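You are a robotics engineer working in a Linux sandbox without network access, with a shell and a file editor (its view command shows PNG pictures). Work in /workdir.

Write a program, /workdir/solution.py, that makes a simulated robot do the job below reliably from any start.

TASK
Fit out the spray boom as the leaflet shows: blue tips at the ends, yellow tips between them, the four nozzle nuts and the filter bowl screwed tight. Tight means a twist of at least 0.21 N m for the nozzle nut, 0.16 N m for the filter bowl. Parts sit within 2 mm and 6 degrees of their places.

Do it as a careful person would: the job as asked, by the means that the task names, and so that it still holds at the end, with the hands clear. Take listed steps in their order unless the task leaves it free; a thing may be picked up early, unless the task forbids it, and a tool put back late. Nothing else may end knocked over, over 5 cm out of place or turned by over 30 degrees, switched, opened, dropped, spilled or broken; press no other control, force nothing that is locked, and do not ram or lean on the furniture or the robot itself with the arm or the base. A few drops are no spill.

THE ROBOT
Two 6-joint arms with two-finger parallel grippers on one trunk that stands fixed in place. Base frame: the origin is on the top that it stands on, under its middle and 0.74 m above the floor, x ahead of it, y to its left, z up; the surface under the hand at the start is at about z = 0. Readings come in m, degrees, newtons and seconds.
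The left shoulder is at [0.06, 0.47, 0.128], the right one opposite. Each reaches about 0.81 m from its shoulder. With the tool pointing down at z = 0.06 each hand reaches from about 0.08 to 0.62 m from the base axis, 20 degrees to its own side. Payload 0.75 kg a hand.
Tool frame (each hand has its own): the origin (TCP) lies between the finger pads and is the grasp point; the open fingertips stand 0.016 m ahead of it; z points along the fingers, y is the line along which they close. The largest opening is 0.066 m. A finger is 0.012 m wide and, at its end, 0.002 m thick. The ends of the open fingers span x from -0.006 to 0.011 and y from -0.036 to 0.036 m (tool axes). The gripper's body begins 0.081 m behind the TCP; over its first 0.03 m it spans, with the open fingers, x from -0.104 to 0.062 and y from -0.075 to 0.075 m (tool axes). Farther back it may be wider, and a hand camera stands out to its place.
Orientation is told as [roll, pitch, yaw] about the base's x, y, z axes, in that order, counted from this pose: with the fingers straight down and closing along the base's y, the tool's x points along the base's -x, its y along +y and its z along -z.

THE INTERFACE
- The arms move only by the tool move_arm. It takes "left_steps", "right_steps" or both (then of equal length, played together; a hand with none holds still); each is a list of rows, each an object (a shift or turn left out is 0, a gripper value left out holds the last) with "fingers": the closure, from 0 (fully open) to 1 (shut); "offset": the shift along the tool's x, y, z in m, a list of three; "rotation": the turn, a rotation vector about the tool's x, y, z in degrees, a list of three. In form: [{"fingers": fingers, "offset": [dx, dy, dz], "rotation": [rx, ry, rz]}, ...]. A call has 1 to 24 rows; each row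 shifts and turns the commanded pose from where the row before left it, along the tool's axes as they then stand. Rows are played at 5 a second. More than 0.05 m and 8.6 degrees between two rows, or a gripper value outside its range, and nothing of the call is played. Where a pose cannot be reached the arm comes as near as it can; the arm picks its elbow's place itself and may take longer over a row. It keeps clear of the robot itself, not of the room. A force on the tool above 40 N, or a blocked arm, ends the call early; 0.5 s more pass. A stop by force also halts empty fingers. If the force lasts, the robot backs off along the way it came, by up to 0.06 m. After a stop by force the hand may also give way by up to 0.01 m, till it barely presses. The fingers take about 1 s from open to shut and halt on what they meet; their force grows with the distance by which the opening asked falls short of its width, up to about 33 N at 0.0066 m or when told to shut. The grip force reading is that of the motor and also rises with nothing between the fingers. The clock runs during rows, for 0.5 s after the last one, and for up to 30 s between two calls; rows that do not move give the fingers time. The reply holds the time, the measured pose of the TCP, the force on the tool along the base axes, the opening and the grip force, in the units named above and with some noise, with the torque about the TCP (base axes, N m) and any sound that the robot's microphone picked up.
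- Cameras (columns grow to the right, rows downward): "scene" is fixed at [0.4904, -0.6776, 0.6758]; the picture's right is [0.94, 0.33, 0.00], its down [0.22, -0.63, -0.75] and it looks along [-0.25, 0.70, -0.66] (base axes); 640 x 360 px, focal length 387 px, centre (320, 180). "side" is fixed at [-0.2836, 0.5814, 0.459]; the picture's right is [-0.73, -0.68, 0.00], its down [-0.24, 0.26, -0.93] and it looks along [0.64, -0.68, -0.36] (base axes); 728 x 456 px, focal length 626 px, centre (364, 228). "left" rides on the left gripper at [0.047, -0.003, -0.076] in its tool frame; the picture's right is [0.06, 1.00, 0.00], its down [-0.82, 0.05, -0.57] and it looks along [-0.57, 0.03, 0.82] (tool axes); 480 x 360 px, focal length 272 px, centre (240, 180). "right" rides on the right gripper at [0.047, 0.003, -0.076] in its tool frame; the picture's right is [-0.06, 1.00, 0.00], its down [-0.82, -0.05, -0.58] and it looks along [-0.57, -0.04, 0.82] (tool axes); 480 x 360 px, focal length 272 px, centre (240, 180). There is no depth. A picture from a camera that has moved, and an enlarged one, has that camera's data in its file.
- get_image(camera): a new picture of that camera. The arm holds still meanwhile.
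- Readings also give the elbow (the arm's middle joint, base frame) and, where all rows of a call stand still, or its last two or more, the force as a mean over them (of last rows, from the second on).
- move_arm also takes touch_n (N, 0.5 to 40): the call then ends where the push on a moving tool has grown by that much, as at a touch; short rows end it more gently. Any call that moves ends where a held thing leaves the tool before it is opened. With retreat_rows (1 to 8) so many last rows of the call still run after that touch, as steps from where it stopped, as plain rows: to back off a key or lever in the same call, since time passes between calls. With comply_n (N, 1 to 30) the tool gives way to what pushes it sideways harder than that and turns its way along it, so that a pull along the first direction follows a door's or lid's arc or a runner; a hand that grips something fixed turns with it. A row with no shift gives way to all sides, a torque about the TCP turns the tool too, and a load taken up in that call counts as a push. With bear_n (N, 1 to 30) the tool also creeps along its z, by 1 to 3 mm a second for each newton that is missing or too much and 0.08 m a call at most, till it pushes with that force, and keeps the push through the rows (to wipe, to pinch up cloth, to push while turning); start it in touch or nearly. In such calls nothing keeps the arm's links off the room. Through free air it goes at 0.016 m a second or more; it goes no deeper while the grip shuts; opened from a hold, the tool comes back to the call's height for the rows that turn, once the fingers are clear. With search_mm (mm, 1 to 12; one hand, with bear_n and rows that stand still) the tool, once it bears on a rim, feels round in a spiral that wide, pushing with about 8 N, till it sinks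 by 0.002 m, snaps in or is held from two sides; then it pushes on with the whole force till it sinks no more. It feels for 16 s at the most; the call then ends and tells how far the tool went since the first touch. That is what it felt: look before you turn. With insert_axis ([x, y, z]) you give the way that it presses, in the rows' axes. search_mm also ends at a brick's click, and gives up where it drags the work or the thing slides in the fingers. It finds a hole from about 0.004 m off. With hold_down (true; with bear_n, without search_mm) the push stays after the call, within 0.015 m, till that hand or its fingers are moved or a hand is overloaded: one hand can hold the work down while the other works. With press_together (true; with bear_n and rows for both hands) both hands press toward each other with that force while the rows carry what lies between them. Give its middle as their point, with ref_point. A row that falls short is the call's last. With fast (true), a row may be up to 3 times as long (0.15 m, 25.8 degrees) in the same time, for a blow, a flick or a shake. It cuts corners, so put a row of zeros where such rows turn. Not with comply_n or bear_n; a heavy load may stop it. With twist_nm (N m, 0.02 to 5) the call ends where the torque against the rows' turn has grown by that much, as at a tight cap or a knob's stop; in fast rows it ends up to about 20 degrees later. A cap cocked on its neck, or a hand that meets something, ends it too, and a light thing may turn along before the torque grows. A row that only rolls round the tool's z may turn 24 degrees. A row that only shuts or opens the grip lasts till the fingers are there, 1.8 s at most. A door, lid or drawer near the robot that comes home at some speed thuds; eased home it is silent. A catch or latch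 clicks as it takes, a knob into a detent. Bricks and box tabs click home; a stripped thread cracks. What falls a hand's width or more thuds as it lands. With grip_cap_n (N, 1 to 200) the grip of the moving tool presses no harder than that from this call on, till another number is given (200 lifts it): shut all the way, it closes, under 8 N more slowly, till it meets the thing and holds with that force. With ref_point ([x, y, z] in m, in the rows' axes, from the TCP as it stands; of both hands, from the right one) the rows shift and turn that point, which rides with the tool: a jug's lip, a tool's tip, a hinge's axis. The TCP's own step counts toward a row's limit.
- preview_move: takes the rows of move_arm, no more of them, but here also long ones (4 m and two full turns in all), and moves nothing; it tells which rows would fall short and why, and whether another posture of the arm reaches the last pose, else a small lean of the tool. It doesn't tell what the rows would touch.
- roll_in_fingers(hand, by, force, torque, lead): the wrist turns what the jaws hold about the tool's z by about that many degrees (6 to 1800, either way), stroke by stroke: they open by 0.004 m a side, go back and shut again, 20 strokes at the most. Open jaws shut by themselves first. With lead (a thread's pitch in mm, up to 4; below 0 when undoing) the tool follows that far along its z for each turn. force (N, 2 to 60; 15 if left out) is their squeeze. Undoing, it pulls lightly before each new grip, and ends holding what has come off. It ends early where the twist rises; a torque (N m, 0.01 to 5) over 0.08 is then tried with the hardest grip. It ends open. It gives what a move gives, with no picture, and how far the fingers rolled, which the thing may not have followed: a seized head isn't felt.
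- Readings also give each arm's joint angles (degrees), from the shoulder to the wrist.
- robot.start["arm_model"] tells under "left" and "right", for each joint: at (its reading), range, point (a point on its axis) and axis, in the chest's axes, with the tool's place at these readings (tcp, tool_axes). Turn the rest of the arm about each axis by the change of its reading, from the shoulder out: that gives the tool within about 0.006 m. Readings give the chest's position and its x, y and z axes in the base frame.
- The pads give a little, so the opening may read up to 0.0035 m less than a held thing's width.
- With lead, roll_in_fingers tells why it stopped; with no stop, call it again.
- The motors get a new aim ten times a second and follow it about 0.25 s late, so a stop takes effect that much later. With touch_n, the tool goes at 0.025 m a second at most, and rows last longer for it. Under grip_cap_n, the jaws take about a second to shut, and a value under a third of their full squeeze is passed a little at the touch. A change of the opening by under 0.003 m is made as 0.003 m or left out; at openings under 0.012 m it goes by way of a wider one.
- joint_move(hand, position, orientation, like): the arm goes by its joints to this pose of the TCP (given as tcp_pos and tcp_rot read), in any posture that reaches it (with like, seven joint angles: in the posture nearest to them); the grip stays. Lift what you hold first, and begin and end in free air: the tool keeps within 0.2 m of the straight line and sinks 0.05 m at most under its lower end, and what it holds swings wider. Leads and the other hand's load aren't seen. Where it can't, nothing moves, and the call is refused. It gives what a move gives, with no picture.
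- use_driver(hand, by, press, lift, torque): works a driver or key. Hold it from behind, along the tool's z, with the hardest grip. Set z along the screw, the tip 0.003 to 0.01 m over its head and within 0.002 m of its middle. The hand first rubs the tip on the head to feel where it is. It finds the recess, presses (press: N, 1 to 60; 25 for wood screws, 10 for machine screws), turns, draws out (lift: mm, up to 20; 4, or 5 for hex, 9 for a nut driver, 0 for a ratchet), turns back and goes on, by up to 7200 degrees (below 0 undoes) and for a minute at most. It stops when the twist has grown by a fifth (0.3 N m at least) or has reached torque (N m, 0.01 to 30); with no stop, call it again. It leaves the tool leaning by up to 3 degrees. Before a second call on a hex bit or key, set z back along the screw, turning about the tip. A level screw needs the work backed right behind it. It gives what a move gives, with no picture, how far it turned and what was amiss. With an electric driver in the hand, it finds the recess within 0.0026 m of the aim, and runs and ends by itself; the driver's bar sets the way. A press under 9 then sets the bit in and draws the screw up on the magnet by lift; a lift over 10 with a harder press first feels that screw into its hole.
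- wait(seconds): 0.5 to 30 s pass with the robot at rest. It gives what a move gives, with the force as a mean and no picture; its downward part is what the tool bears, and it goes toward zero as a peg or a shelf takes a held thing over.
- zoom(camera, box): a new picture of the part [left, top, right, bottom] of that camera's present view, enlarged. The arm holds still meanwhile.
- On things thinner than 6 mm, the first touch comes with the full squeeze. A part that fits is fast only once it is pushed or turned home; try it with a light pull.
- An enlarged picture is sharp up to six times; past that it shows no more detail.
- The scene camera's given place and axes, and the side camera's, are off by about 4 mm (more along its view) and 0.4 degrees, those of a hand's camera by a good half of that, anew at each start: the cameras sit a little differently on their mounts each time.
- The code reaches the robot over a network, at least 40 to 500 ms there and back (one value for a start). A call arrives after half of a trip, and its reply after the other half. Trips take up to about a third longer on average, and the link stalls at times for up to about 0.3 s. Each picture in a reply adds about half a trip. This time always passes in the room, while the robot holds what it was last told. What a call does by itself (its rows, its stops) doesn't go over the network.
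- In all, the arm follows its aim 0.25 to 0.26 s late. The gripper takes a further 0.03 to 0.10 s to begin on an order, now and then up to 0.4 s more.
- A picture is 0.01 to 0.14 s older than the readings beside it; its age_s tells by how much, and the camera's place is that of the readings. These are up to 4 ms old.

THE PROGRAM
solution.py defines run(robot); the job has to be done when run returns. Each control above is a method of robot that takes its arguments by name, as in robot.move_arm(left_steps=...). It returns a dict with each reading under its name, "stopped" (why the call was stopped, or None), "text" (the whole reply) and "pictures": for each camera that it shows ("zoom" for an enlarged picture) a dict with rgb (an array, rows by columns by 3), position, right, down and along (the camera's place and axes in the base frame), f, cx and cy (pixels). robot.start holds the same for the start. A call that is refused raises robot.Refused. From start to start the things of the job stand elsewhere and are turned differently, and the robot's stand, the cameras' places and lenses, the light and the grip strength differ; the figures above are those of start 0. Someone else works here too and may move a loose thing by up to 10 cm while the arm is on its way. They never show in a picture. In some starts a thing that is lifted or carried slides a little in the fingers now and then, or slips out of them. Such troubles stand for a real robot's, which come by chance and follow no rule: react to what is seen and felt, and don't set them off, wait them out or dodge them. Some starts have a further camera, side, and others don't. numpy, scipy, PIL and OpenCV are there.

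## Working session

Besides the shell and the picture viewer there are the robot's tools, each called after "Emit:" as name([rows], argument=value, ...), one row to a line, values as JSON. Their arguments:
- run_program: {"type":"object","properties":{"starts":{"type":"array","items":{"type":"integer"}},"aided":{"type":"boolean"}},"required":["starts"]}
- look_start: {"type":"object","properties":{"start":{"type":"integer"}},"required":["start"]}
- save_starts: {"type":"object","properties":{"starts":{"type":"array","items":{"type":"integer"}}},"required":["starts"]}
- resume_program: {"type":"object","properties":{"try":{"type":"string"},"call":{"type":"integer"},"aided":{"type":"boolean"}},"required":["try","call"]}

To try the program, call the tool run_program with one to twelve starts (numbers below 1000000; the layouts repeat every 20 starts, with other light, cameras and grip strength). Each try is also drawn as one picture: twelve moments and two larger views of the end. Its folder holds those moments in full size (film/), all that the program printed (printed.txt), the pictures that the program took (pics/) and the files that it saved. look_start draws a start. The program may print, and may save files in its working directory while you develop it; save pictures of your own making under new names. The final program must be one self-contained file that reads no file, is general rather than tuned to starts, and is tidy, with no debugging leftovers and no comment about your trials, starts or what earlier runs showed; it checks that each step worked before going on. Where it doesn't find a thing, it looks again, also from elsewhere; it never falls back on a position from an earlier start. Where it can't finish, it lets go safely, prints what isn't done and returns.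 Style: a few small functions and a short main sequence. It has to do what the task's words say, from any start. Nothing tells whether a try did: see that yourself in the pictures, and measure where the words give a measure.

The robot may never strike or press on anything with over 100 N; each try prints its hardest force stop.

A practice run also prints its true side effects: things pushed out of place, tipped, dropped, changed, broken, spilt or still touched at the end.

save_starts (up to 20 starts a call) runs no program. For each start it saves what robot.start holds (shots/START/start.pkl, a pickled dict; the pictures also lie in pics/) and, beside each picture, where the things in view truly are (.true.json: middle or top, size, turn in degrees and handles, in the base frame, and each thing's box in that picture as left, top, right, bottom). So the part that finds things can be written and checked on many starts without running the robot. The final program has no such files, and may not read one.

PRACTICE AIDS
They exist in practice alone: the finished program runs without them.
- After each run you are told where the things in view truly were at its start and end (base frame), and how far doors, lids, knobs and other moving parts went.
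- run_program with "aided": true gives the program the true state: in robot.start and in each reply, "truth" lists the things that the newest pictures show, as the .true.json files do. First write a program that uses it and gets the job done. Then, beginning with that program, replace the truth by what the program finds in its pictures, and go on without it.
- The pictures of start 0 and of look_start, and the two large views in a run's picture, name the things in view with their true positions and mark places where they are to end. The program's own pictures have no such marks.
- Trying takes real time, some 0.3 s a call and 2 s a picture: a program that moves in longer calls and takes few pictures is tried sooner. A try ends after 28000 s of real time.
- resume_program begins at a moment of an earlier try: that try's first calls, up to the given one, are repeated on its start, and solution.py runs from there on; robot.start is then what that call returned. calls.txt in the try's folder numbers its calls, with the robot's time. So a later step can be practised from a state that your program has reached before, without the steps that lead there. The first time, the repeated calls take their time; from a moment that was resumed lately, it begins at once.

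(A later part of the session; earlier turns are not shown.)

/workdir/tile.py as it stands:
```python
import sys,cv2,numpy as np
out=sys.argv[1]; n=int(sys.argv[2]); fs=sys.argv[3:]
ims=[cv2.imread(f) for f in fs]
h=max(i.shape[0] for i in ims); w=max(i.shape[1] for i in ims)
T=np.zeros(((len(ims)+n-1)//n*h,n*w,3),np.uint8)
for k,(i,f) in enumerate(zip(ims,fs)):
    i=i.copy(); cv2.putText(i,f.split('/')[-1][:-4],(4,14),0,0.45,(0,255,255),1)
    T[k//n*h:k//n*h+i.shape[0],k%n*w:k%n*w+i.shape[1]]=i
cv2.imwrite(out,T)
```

```bash
cd /workdir; ls; ls runs; cat solution.py | head -5
```

```text
pics
runs
shots
solution.py
start0
tile.py
v
002_start9
import numpy as np, cv2, time
def sv(n,p): cv2.imwrite(n+'.png',p['rgb'][:,:,::-1])
def run(robot):
    print([a for a in dir(robot) if not a.startswith('__')])
    def z(n,cam,box):
```

Emit:
look_start(start=3)

```text
clock: 0.0
left_tcp_pos: [0.2817, 0.214, 0.3054]
left_tcp_rot: [0.6, 0.4, -0.2]
left_wrist_force: [0.6, -0.1, -0.4]
left_torque: [0.0, -0.05, 0.0]
left_width: 0.066
left_gripper_force: 0.1
left_joint angles: [49.1, -1.7, 0.0, 77.1, 0.0, 105.4, 48.9]
left_elbow: [0.0931, 0.4318, 0.43]
right_tcp_pos: [0.3402, -0.0924, 0.2322]
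right_tcp_rot: [-0.8, 0.6, 0.2]
right_wrist_force: [0.8, 0.5, 0.7]
right_torque: [-0.03, 0.01, 0.03]
right_width: 0.066
right_gripper_force: 0.0
right_joint angles: [53.4, 24.6, 0.0, 54.6, 0.1, 101.8, 53.2]
right_elbow: [0.1672, -0.326, 0.3761]
chest position: [-0.0001, 0.0, 0.128]
chest axes: [[1.0, -0.0004, 0.0], [0.0004, 1.0, 0.0], [0.0, 0.0, 1.0]]
pictures: runs/003_start3/pics/000_scene.png, runs/003_start3/pics/000_right.png, runs/003_start3/pics/000_left.png, runs/003_start3/pics/000_side.png
```

View /workdir/runs/003_start3/pics/000_side.png

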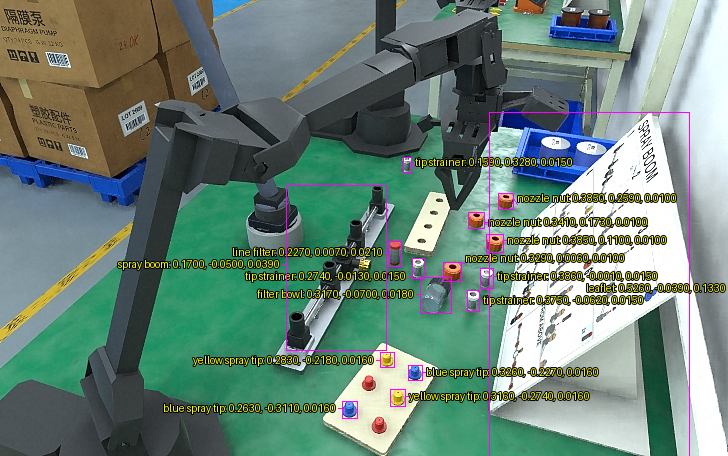

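View /workdir/v/scenes1.png

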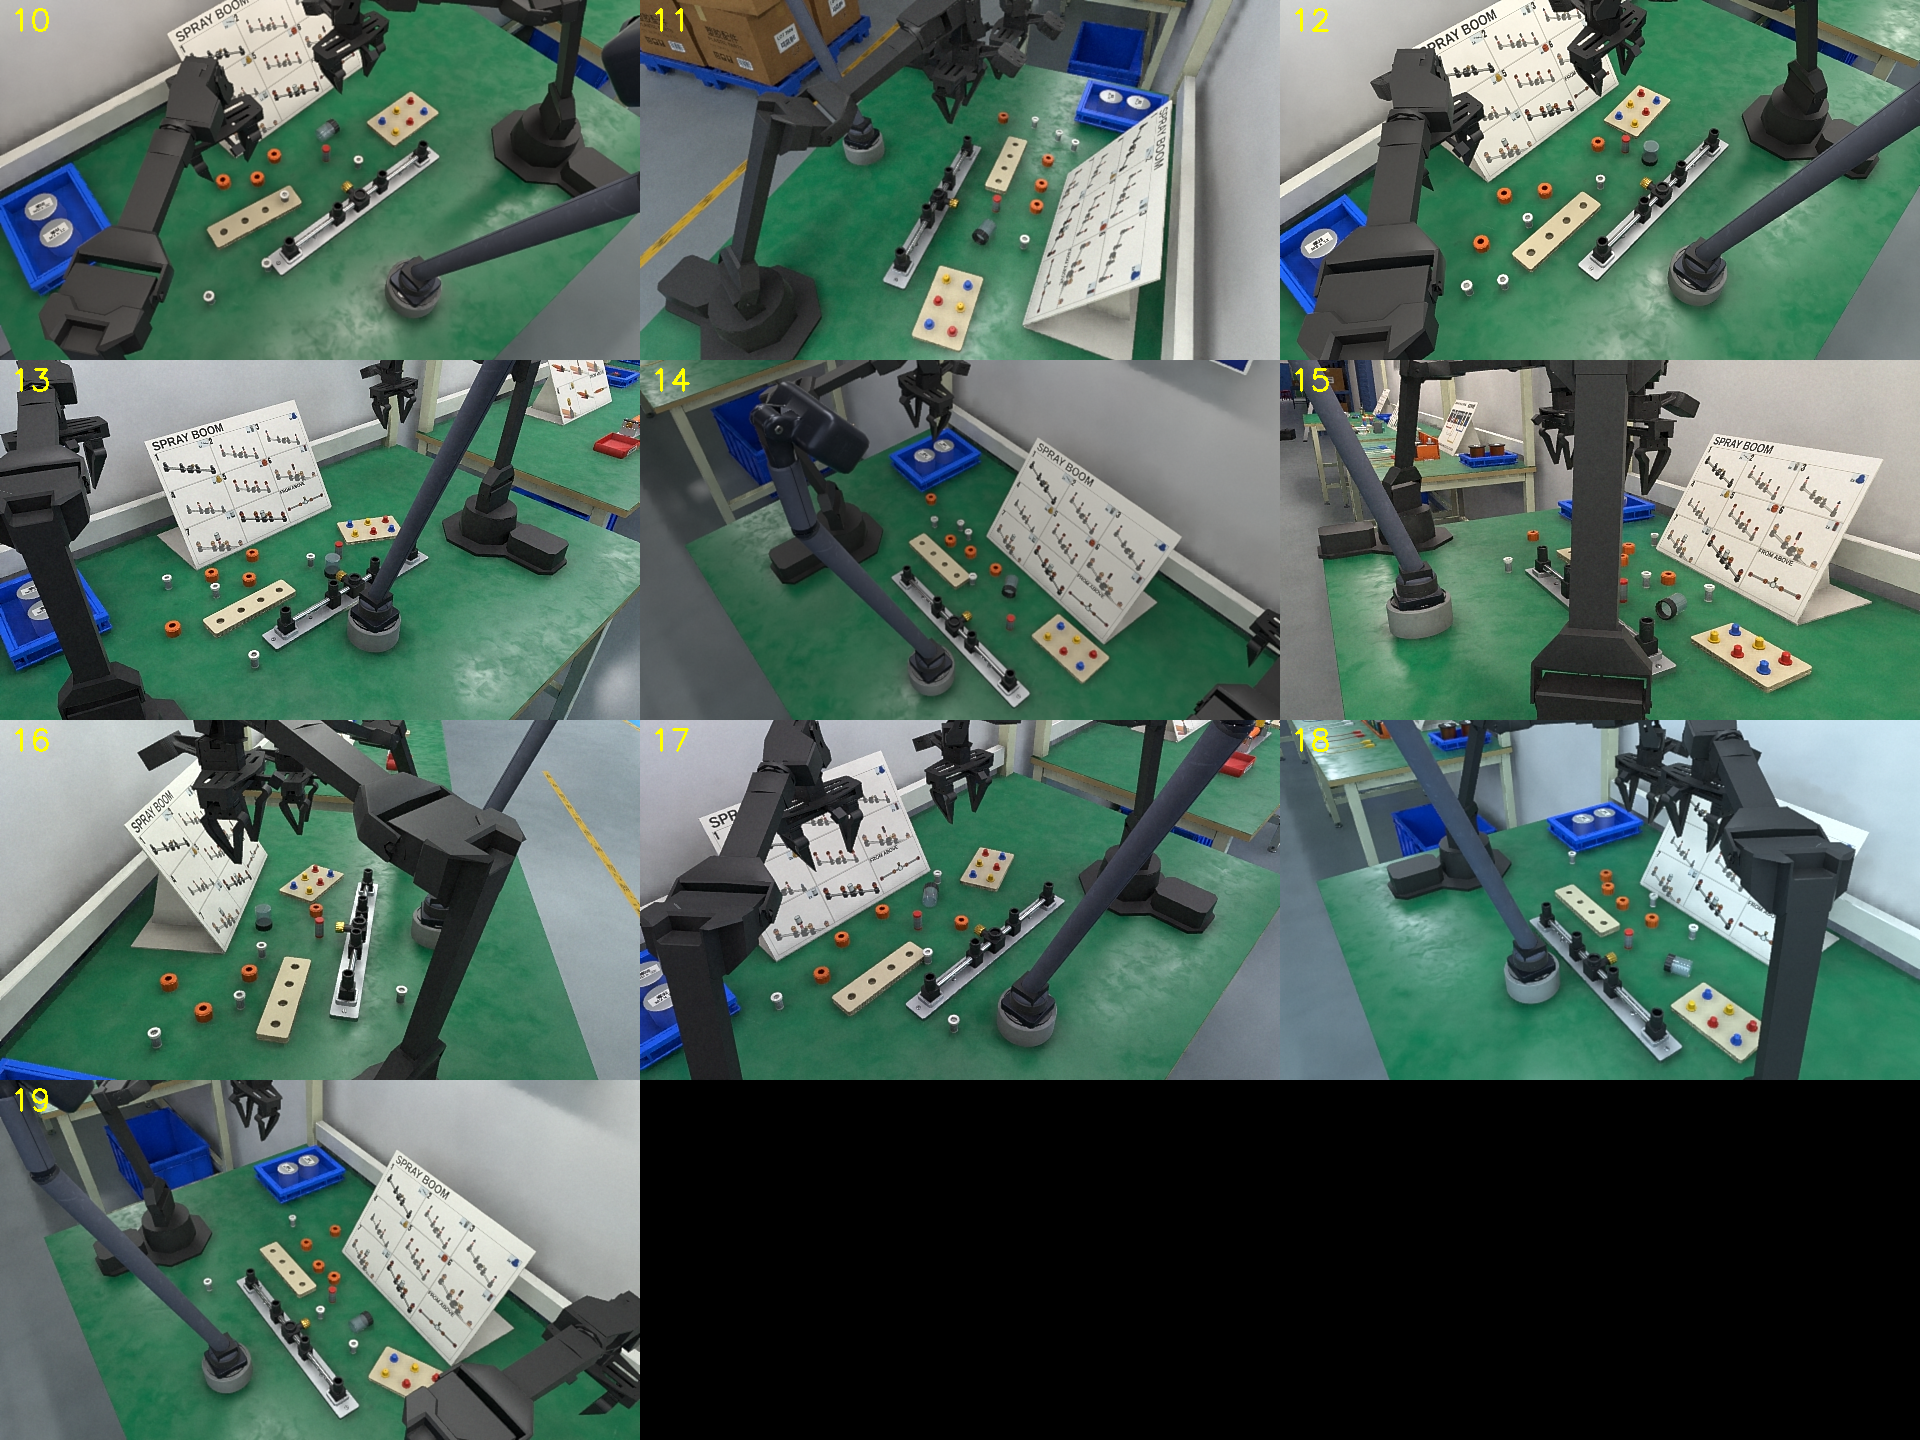

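```bash
cd /workdir; cat > solution.py <<'E'
import numpy as np, cv2, time
def run(robot):
    def mv(tag,**k):
        t=time.time()
        r=robot.move_arm(**k)
        print(tag,r['clock'],r['right_tcp_pos'],r['right_tcp_rot'],r['right_wrist_force'],r['right_joint angles'],r['stopped'],list(r['pictures']))
        return r
    r=mv('zero',right_steps=[{}]); print(r['text']); print({k:v for k,v in r.items() if k not in('text','pictures','truth')})
    mv('zero',right_steps=[{}])
    mv('down',right_steps=[{'offset':[0,0,0.03]}]*3)
    mv('zero',right_steps=[{}]*3)
    for i in range(6): mv('x+1',right_steps=[{'offset':[-0.001,0,0]}])
    for i in range(6): mv('x-1',right_steps=[{'offset':[0.001,0,0]}])
    for i in range(6): mv('y+1',right_steps=[{'offset':[0,0.001,0]}])
    for i in range(6): mv('y-1',right_steps=[{'offset':[0,-0.001,0]}])
    r=robot.wait(seconds=1); print(r['text'])
    r=robot.preview_move(right_steps=[{'offset':[0,0.3,0]}]); print(r)
    r=robot.joint_move(hand='right',position=[0.28,-0.2,0.15],orientation=[0,0,0]); print(r['text'])
    r=robot.joint_move(hand='right',position=[0.281,-0.2,0.15],orientation=[0,0,0]); print(r['text'])
    r=robot.joint_move(hand='right',position=[0.282,-0.2,0.15],orientation=[0,0,0]); print(r['text'])
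    r=robot.joint_move(hand='right',position=[0.28,-0.2,0.15],orientation=[10,20,30]); print(r['text'])
    r=robot.get_image(camera='right'); print(r['text'],{k:v for k,v in r['pictures']['right'].items() if k!='rgb'})
    mv('zero',right_steps=[{}])
E
```

```text
(no output)
```

Emit:
run_program(starts=[0])

```text
start 0: the program ran to its end; ended at 43 s after 36 calls; force stops 0; side effects: none; picture: runs/004_start0/film.png
truly, at the start (base frame, m): tip strainer middle [0.521, 0.175, 0.015], turned 32.0 degrees; blue spray tip middle [0.323, -0.364, 0.016], turned -79.0 degrees; tip strainer middle [0.351, 0.1, 0.015], turned -24.0 degrees; yellow spray tip middle [0.304, -0.27, 0.016], turned -78.0 degrees; tip strainer middle [0.437, 0.041, 0.015], turned 9.0 degrees; yellow spray tip middle [0.357, -0.308, 0.016], turned -76.0 degrees; tip strainer middle [0.381, 0.142, 0.015], turned 130.0 degrees; blue spray tip middle [0.347, -0.261, 0.016], turned -81.0 degrees; line filter middle [0.31, -0.039, 0.021], turned -129.0 degrees; nozzle nut middle [0.303, 0.307, 0.01], turned -105.0 degrees; nozzle nut middle [0.449, 0.163, 0.01], turned -73.0 degrees; nozzle nut middle [0.396, 0.094, 0.01], turned -81.0 degrees; nozzle nut middle [0.394, 0.034, 0.01], turned -85.0 degrees; filter bowl middle [0.413, -0.074, 0.018], turned 156.0 degrees; spray boom middle [0.22, -0.05, 0.039], turned -90.0 degrees; strainer board middle [0.31, 0.14, 0.007], turned -90.0 degrees
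truly, at the end (base frame, m): tip strainer middle [0.521, 0.175, 0.015], turned 32.0 degrees; blue spray tip middle [0.323, -0.364, 0.016], turned -79.0 degrees; tip strainer middle [0.351, 0.1, 0.015], turned -24.0 degrees; yellow spray tip middle [0.304, -0.27, 0.016], turned -78.0 degrees; tip strainer middle [0.437, 0.041, 0.015], turned 9.0 degrees; yellow spray tip middle [0.357, -0.308, 0.016], turned -76.0 degrees; tip strainer middle [0.381, 0.142, 0.015], turned 130.0 degrees; blue spray tip middle [0.347, -0.261, 0.016], turned -81.0 degrees; line filter middle [0.31, -0.039, 0.021], turned -129.0 degrees; nozzle nut middle [0.303, 0.307, 0.01], turned -105.0 degrees; nozzle nut middle [0.449, 0.163, 0.01], turned -73.0 degrees; nozzle nut middle [0.396, 0.094, 0.01], turned -81.0 degrees; nozzle nut middle [0.394, 0.034, 0.01], turned -85.0 degrees; filter bowl middle [0.413, -0.074, 0.018], turned 156.0 degrees; red spray tip middle [0.314, -0.317, 0.016], turned -78.0 degrees; tip board middle [0.335, -0.312, 0.005], turned -78.0 degrees
0.0001, 0.1281]
chest axes: [[1.0, 0.0, 0.0], [0.0, 1.0, 0.0], [0.0, 0.0, 1.0]]
clock: 38.3
left_tcp_pos: [0.3137, 0.1612, 0.2637]
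left_tcp_rot: [0.6, 0.4, -0.2]
left_wrist_force: [0.0, 0.1, 0.2]
left_torque: [-0.02, 0.01, -0.02]
left_width: 0.0661
left_gripper_force: 0.0
left_joint angles: [50.6, 9.1, 0.0, 71.6, 0.0, 100.0, 50.3]
left_elbow: [0.1269, 0.388, 0.4151]
right_tcp_pos: [0.279, -0.1999, 0.1416]
right_tcp_rot: [-1.2, 0.8, 0.2]
right_wrist_force: [7.8, 10.7, 0.8]
right_torque: [-0.27, 0.25, -0.02]
right_width: 0.0661
right_gripper_force: 0.2
right_joint angles: [51.0, 1.1, 0.0, 105.5, -0.1, 74.8, 50.8]
right_elbow: [0.1011, -0.419, 0.4269]
chest position: [-0.0001, -0.0001, 0.1281]
chest axes: [[1.0, 0.0, 0.0], [0.0, 1.0, 0.0], [0.0, 0.0, 1.0]]
clock: 39.5
left_tcp_pos: [0.3137, 0.1612, 0.2637]
left_tcp_rot: [0.6, 0.4, -0.2]
left_wrist_force: [-0.3, -0.1, 0.3]
left_torque: [-0.01, 0.04, -0.01]
left_width: 0.0661
left_gripper_force: 0.1
left_joint angles: [50.6, 9.1, 0.0, 71.6, 0.0, 100.0, 50.3]
left_elbow: [0.1269, 0.388, 0.4151]
right_tcp_pos: [0.2805, -0.2009, 0.1415]
right_tcp_rot: [-1.1, 0.8, 0.2]
right_wrist_force: [3.7, 5.6, 0.4]
right_torque: [-0.24, 0.21, -0.04]
right_width: 0.0661
right_gripper_force: 0.1
right_joint angles: [50.8, 1.1, 0.0, 105.5, -0.1, 74.8, 50.6]
right_elbow: [0.101, -0.42, 0.427]
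chest position: [-0.0001, -0.0001, 0.1281]
chest axes: [[1.0, 0.0, 0.0], [0.0, 1.0, 0.0], [0.0, 0.0, 1.0]]
clock: 41.1
left_tcp_pos: [0.3137, 0.1612, 0.2637]
left_tcp_rot: [0.6, 0.4, -0.2]
left_wrist_force: [-0.5, -0.1, 0.1]
left_torque: [-0.02, 0.01, -0.01]
left_width: 0.0661
left_gripper_force: 0.1
left_joint angles: [50.6, 9.1, 0.0, 71.6, 0.0, 100.0, 50.3]
left_elbow: [0.1269, 0.388, 0.4151]
right_tcp_pos: [0.2779, -0.2023, 0.1448]
right_tcp_rot: [9.2, 20.7, 29.7]
right_wrist_force: [-8.1, -7.3, -1.9]
right_torque: [0.11, -0.37, -0.06]
right_width: 0.0661
right_gripper_force: 0.1
right_joint angles: [43.0, 10.7, 0.0, 95.3, 13.6, 92.2, 13.3]
right_elbow: [0.1432, -0.3919, 0.412]
chest position: [-0.0001, -0.0001, 0.1281]
chest axes: [[1.0, 0.0, 0.0], [0.0, 1.0, 0.0], [0.0, 0.0, 1.0]]
taken {'position': array([ 0.2669, -0.2192,  0.2313]), 'right': array([-0.3924,  0.9099,  0.1348]), 'down': array([0.9051, 0.3558, 0.2326]), 'along': array([ 0.1637,  0.2133, -0.9632]), 'f': 271.7, 'cx': 240.0, 'cy': 180.0, 'age_s': 0.024}
zero 43.0 [0.2777, -0.2014, 0.1454] [9.6, 20.7, 29.9] [-7.5, -6.3, -2.4] [42.9, 10.7, 0.0, 95.2, 14.0, 92.2, 13.1] None []
```

```bash
cd /workdir; cat runs/*_start0/printed.txt | grep -v '^left_\|^chest'; ls runs/*_start0/pics | wc -l
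```

```text
zero 1.0 [0.3383, -0.1004, 0.2324] [-0.8, 0.6, 0.2] [-4.6, -5.6, -5.5] [53.0, 22.6, 0.0, 57.9, 0.0, 100.6, 52.8] None []
clock: 1.0
right_tcp_pos: [0.3383, -0.1004, 0.2324]
right_tcp_rot: [-0.8, 0.6, 0.2]
right_wrist_force: [-4.6, -5.6, -5.5]
right_mean force: [-4.96, -6.64, -4.89]
right_torque: [0.34, -0.1, 0.02]
right_width: 0.0661
right_gripper_force: 0.1
right_joint angles: [53.0, 22.6, 0.0, 57.9, 0.0, 100.6, 52.8]
right_elbow: [0.162, -0.3339, 0.382]
right joints allow a turn about the tool's z of: [120.0, -220.0]
{'stopped': None, 'clock': 1.0, 'left_tcp_pos': [0.3135, 0.1616, 0.2633], 'left_tcp_rot': [0.6, 0.5, -0.2], 'left_wrist_force': [-0.7, 1.8, -1.1], 'left_mean force': [-0.88, 1.86, -1.43], 'left_torque': [-0.07, 0.08, 0.01], 'left_width': 0.0661, 'left_gripper_force': 0.2, 'left_joint angles': [50.6, 9.0, 0.0, 71.8, 0.1, 100.0, 50.3], 'left_elbow': [0.1269, 0.388, 0.4151], 'right_tcp_pos': [0.3383, -0.1004, 0.2324], 'right_tcp_rot': [-0.8, 0.6, 0.2], 'right_wrist_force': [-4.6, -5.6, -5.5], 'right_mean force': [-4.96, -6.64, -4.89], 'right_torque': [0.34, -0.1, 0.02], 'right_width': 0.0661, 'right_gripper_force': 0.1, 'right_joint angles': [53.0, 22.6, 0.0, 57.9, 0.0, 100.6, 52.8], 'right_elbow': [0.162, -0.3339, 0.382], "right joints allow a turn about the tool's z of": [120.0, -220.0], 'chest position': [-0.0001, -0.0001, 0.1281], 'chest axes': [[1.0, 0.0, 0.0], [0.0, 1.0, 0.0], [0.0, 0.0, 1.0]]}
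zero 2.1 [0.3383, -0.1004, 0.2325] [-0.8, 0.6, 0.2] [-4.5, -6.2, -4.5] [53.0, 22.6, 0.0, 57.9, 0.0, 100.6, 52.8] None []
down 3.7 [0.3388, -0.0995, 0.1442] [-0.8, 0.5, 0.2] [5.4, 5.5, 4.0] [53.1, 22.4, 0.0, 75.0, 0.0, 83.5, 52.8] None []
zero 5.2 [0.3386, -0.0998, 0.1428] [-0.8, 0.6, 0.2] [5.1, 6.3, 3.0] [53.1, 22.4, 0.0, 75.3, 0.0, 83.3, 52.8] None []
x+1 6.4 [0.3385, -0.0998, 0.1427] [-0.8, 0.6, 0.2] [-0.5, 0.4, 1.4] [53.1, 22.4, 0.0, 75.3, 0.0, 83.3, 52.8] None []
x+1 7.5 [0.3388, -0.1, 0.1426] [-0.9, 0.6, 0.2] [4.1, 4.9, 2.1] [53.0, 22.4, 0.0, 75.3, 0.0, 83.3, 52.8] None []
x+1 8.6 [0.3389, -0.1001, 0.1425] [-0.9, 0.6, 0.2] [1.1, 1.7, 2.1] [53.0, 22.4, 0.0, 75.3, 0.0, 83.3, 52.8] None []
x+1 9.9 [0.3403, -0.1014, 0.1426] [-0.9, 0.6, 0.2] [-4.8, -5.7, -0.5] [52.8, 22.4, 0.0, 75.3, 0.0, 83.3, 52.6] None []
x+1 11.2 [0.3404, -0.1013, 0.1426] [-0.8, 0.6, 0.2] [-5.3, -3.9, -1.4] [52.8, 22.4, 0.0, 75.3, 0.0, 83.3, 52.6] None []
x+1 12.3 [0.3419, -0.1023, 0.1426] [-0.8, 0.5, 0.2] [-3.3, -4.4, 0.1] [52.6, 22.4, 0.0, 75.3, 0.0, 83.3, 52.4] None []
x-1 13.5 [0.342, -0.1022, 0.1425] [-0.8, 0.5, 0.2] [3.6, 4.5, 2.9] [52.6, 22.4, 0.0, 75.3, 0.0, 83.3, 52.4] None []
x-1 14.7 [0.342, -0.1023, 0.1424] [-0.8, 0.5, 0.2] [-1.4, -1.8, -0.3] [52.6, 22.4, 0.0, 75.3, 0.0, 83.2, 52.4] None []
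x-1 15.8 [0.3416, -0.102, 0.1424] [-0.8, 0.5, 0.2] [2.1, 1.9, 1.3] [52.6, 22.4, 0.0, 75.3, -0.1, 83.2, 52.4] None []
x-1 17.0 [0.3398, -0.1007, 0.1425] [-0.8, 0.5, 0.2] [3.1, 3.4, 0.9] [52.9, 22.4, 0.0, 75.3, -0.1, 83.3, 52.7] None []
x-1 18.2 [0.3397, -0.1007, 0.1424] [-0.9, 0.5, 0.2] [4.3, 5.6, 0.9] [52.9, 22.4, 0.0, 75.3, -0.1, 83.3, 52.7] None []
x-1 19.3 [0.3391, -0.1016, 0.1411] [-1.0, 0.6, 0.2] [6.7, 7.9, 2.4] [52.9, 22.4, 0.0, 75.5, -0.1, 83.2, 52.7] None []
y+1 20.4 [0.3379, -0.1006, 0.1413] [-1.0, 0.6, 0.2] [1.3, 1.4, 0.4] [53.1, 22.4, 0.0, 75.6, -0.1, 83.2, 52.9] None []
y+1 21.6 [0.3379, -0.1004, 0.1415] [-1.0, 0.6, 0.2] [-6.9, -8.5, -4.9] [53.1, 22.4, 0.0, 75.5, -0.1, 83.3, 52.9] None []
y+1 22.7 [0.3377, -0.0999, 0.1417] [-1.0, 0.6, 0.2] [-3.1, -5.3, -3.2] [53.2, 22.4, 0.0, 75.5, -0.1, 83.3, 53.0] None []
y+1 23.8 [0.3376, -0.0996, 0.1418] [-1.0, 0.6, 0.2] [-5.3, -8.5, -3.6] [53.2, 22.4, 0.0, 75.5, -0.1, 83.3, 53.0] None []
y+1 25.0 [0.337, -0.0985, 0.1429] [-0.8, 0.5, 0.2] [-7.4, -10.7, -4.3] [53.3, 22.4, 0.0, 75.2, -0.1, 83.3, 53.1] None []
y+1 26.1 [0.3376, -0.0974, 0.1443] [-0.7, 0.4, 0.2] [-8.7, -12.9, -4.2] [53.3, 22.5, 0.0, 74.9, -0.1, 83.4, 53.1] None []
y-1 27.2 [0.3375, -0.0972, 0.1445] [-0.7, 0.4, 0.2] [-7.2, -11.4, -4.1] [53.4, 22.5, 0.0, 74.8, -0.1, 83.5, 53.2] None []
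y-1 28.4 [0.3376, -0.0972, 0.1445] [-0.7, 0.4, 0.2] [-1.2, -1.6, 0.9] [53.4, 22.5, 0.0, 74.8, -0.1, 83.5, 53.2] None []
y-1 29.6 [0.3376, -0.0972, 0.1444] [-0.7, 0.4, 0.2] [2.3, 2.2, 1.3] [53.4, 22.5, 0.0, 74.8, -0.1, 83.5, 53.2] None []
y-1 30.7 [0.3368, -0.0981, 0.1426] [-0.9, 0.6, 0.2] [5.9, 8.1, 3.5] [53.4, 22.5, 0.0, 75.1, -0.1, 83.5, 53.2] None []
y-1 31.8 [0.3364, -0.0987, 0.1413] [-1.0, 0.6, 0.2] [6.9, 8.7, 3.4] [53.4, 22.5, 0.0, 75.4, -0.1, 83.3, 53.1] None []
y-1 32.9 [0.3364, -0.0988, 0.1412] [-1.0, 0.6, 0.2] [6.2, 7.8, 2.7] [53.4, 22.5, 0.0, 75.4, -0.1, 83.3, 53.1] None []
clock: 35.0
right_tcp_pos: [0.3368, -0.0994, 0.1412]
right_tcp_rot: [-1.1, 0.6, 0.2]
right_wrist_force: [3.7, 6.9, 1.8]
right_mean force: [4.87, 7.33, 2.19]
right_torque: [-0.12, 0.09, 0.01]
right_width: 0.0661
right_gripper_force: 0.1
right_joint angles: [53.3, 22.5, 0.0, 75.5, -0.1, 83.3, 53.1]
right_elbow: [0.1621, -0.3339, 0.3821]
{'stopped': None, 'text': 'right hand would fall short: row 1 (row 1: the arm is stretched; short by 0.177 m and 0.0 degrees; no clear posture reaches the last pose from here)', 'right hand would fall short': 'row 1 (row 1: the arm is stretched; short by 0.177 m and 0.0 degrees; no clear posture reaches the last pose from here)', 'pictures': {}}
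clock: 37.2
right_tcp_pos: [0.2793, -0.1996, 0.1418]
right_tcp_rot: [-1.2, 0.8, 0.2]
right_wrist_force: [7.3, 10.2, 0.7]
right_torque: [-0.27, 0.18, -0.02]
right_width: 0.0661
right_gripper_force: 0.3
right_joint angles: [51.0, 1.1, 0.0, 105.4, -0.1, 74.9, 50.8]
right_elbow: [0.1011, -0.419, 0.4269]
clock: 38.3
right_tcp_pos: [0.279, -0.1999, 0.1416]
right_tcp_rot: [-1.2, 0.8, 0.2]
right_wrist_force: [7.8, 10.7, 0.8]
right_torque: [-0.27, 0.25, -0.02]
right_width: 0.0661
right_gripper_force: 0.2
right_joint angles: [51.0, 1.1, 0.0, 105.5, -0.1, 74.8, 50.8]
right_elbow: [0.1011, -0.419, 0.4269]
clock: 39.5
right_tcp_pos: [0.2805, -0.2009, 0.1415]
right_tcp_rot: [-1.1, 0.8, 0.2]
right_wrist_force: [3.7, 5.6, 0.4]
right_torque: [-0.24, 0.21, -0.04]
right_width: 0.0661
right_gripper_force: 0.1
right_joint angles: [50.8, 1.1, 0.0, 105.5, -0.1, 74.8, 50.6]
right_elbow: [0.101, -0.42, 0.427]
clock: 41.1
right_tcp_pos: [0.2779, -0.2023, 0.1448]
right_tcp_rot: [9.2, 20.7, 29.7]
right_wrist_force: [-8.1, -7.3, -1.9]
right_torque: [0.11, -0.37, -0.06]
right_width: 0.0661
right_gripper_force: 0.1
right_joint angles: [43.0, 10.7, 0.0, 95.3, 13.6, 92.2, 13.3]
right_elbow: [0.1432, -0.3919, 0.412]
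taken {'position': array([ 0.2669, -0.2192,  0.2313]), 'right': array([-0.3924,  0.9099,  0.1348]), 'down': array([0.9051, 0.3558, 0.2326]), 'along': array([ 0.1637,  0.2133, -0.9632]), 'f': 271.7, 'cx': 240.0, 'cy': 180.0, 'age_s': 0.024}
zero 43.0 [0.2777, -0.2014, 0.1454] [9.6, 20.7, 29.9] [-7.5, -6.3, -2.4] [42.9, 10.7, 0.0, 95.2, 14.0, 92.2, 13.1] None []
10
```

```bash
cd /workdir; cat > solution.py <<'E'
import numpy as np, cv2, time, pickle
from scipy.spatial.transform import Rotation as Rot
R0=np.diag([-1.,1,-1])
LOG=[]
def run(robot):
    def jm(h,p,o):
        try: r=robot.joint_move(hand=h,position=list(map(float,p)),orientation=list(map(float,o)))
        except robot.Refused as e:
            print('refused',h,p,o,e); return None
        r=robot.wait(seconds=0.5)
        return r
    def pic(h,r,box=None):
        q=robot.zoom(camera=h,box=box) if box else robot.get_image(camera=h)
        p=list(q['pictures'].values())[0]
        LOG.append(dict(hand=h,read={k:v for k,v in r.items() if k not in('pictures','text')},pic=p,truth=q.get('truth')))
    jm('left',[0.25,0.35,0.2],[0,0,0])
    for p,o in [([0.22,-0.05,0.22],[0,0,0]),([0.17,-0.05,0.2],[0,0,0]),([0.22,-0.05,0.13],[0,0,0]),([0.22,-0.1,0.12],[0,0,0]),([0.22,-0.22,0.12],[0,0,0]),([0.22,-0.22,0.12],[0,0,45]),([0.22,-0.22,0.12],[0,0,90]),([0.22,-0.22,0.12],[0,0,-60]),([0.22,-0.05,0.12],[0,0,90]),([0.22,-0.05,0.12],[0,0,-90]),([0.22,-0.1,0.15],[0,25,0]),([0.22,-0.1,0.15],[0,-25,0]),([0.33,-0.3,0.12],[0,0,0]),([0.33,-0.3,0.07],[0,0,0]),([0.31,-0.04,0.12],[0,0,0]),([0.31,-0.04,0.09],[0,0,90]),([0.39,-0.07,0.1],[0,0,90]),([0.39,-0.07,0.1],[0,0,0])]:
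        r=jm('right',p,o)
        if r is None: continue
        pic('right',r); pic('right',r,[160,60,320,180])
    jm('right',[0.25,-0.35,0.2],[0,0,0])
    for p,o in [([0.22,0.05,0.2],[0,0,0]),([0.22,0.12,0.12],[0,0,0]),([0.22,0.0,0.12],[0,0,0]),([0.22,0.0,0.12],[0,0,-60]),([0.22,0.12,0.12],[0,0,60]),([0.35,0.1,0.15],[0,0,0]),([0.35,0.1,0.08],[0,0,0]),([0.39,0.09,0.07],[0,0,-45]),([0.3,0.3,0.07],[0,0,0])]:
        r=jm('left',p,o)
        if r is None: continue
        pic('left',r); pic('left',r,[160,60,320,180])
    pickle.dump(LOG,open('log.pkl','wb'))
E
```

```text
(no output)
```

Emit:
run_program(starts=[0], aided=true)

```text
start 0: the program ran to its end; ended at 135 s after 112 calls; force stops 0; side effects: none; picture: runs/005_start0/film.png
truly, at the start (base frame, m): tip strainer middle [0.521, 0.175, 0.015], turned 32.0 degrees; blue spray tip middle [0.323, -0.364, 0.016], turned -79.0 degrees; tip strainer middle [0.351, 0.1, 0.015], turned -24.0 degrees; yellow spray tip middle [0.304, -0.27, 0.016], turned -78.0 degrees; tip strainer middle [0.437, 0.041, 0.015], turned 9.0 degrees; yellow spray tip middle [0.357, -0.308, 0.016], turned -76.0 degrees; tip strainer middle [0.381, 0.142, 0.015], turned 130.0 degrees; blue spray tip middle [0.347, -0.261, 0.016], turned -81.0 degrees; line filter middle [0.31, -0.039, 0.021], turned -129.0 degrees; nozzle nut middle [0.303, 0.307, 0.01], turned -105.0 degrees; nozzle nut middle [0.449, 0.163, 0.01], turned -73.0 degrees; nozzle nut middle [0.396, 0.094, 0.01], turned -81.0 degrees; nozzle nut middle [0.394, 0.034, 0.01], turned -85.0 degrees; filter bowl middle [0.413, -0.074, 0.018], turned 156.0 degrees; spray boom middle [0.22, -0.05, 0.039], turned -90.0 degrees; strainer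 board middle [0.31, 0.14, 0.007], turned -90.0 degrees
truly, at the end (base frame, m): tip strainer middle [0.521, 0.175, 0.015], turned 32.0 degrees; blue spray tip middle [0.323, -0.364, 0.016], turned -79.0 degrees; tip strainer middle [0.351, 0.1, 0.015], turned -24.0 degrees; yellow spray tip middle [0.304, -0.27, 0.016], turned -78.0 degrees; tip strainer middle [0.437, 0.041, 0.015], turned 9.0 degrees; yellow spray tip middle [0.357, -0.308, 0.016], turned -76.0 degrees; tip strainer middle [0.381, 0.142, 0.015], turned 130.0 degrees; blue spray tip middle [0.347, -0.261, 0.016], turned -81.0 degrees; line filter middle [0.31, -0.039, 0.021], turned -129.0 degrees; nozzle nut middle [0.303, 0.307, 0.01], turned -105.0 degrees; nozzle nut middle [0.449, 0.163, 0.01], turned -73.0 degrees; nozzle nut middle [0.396, 0.094, 0.01], turned -81.0 degrees; nozzle nut middle [0.394, 0.034, 0.01], turned -85.0 degrees; filter bowl middle [0.413, -0.074, 0.018], turned 156.0 degrees; strainer board middle [0.31, 0.14, 0.007], turned -90.0 degrees; red spray tip middle [0.314, -0.317, 0.016], turned -78.0 degrees
```

```bash
cd /workdir; d=$(ls -d runs/* | tail -1); echo $d; ls $d; cat $d/printed.txt; python3 tile.py v/a.png 4 $(ls $d/pics/0[0-9]*_right.png | tail -n +2 | head -16);  python3 tile.py v/b.png 4 $(ls $d/pics/0[0-9]*_zoom.png | head -16)
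```

```text
runs/005_start0
calls.txt
film
film.png
log.pkl
pics
printed.txt
solution.py
```

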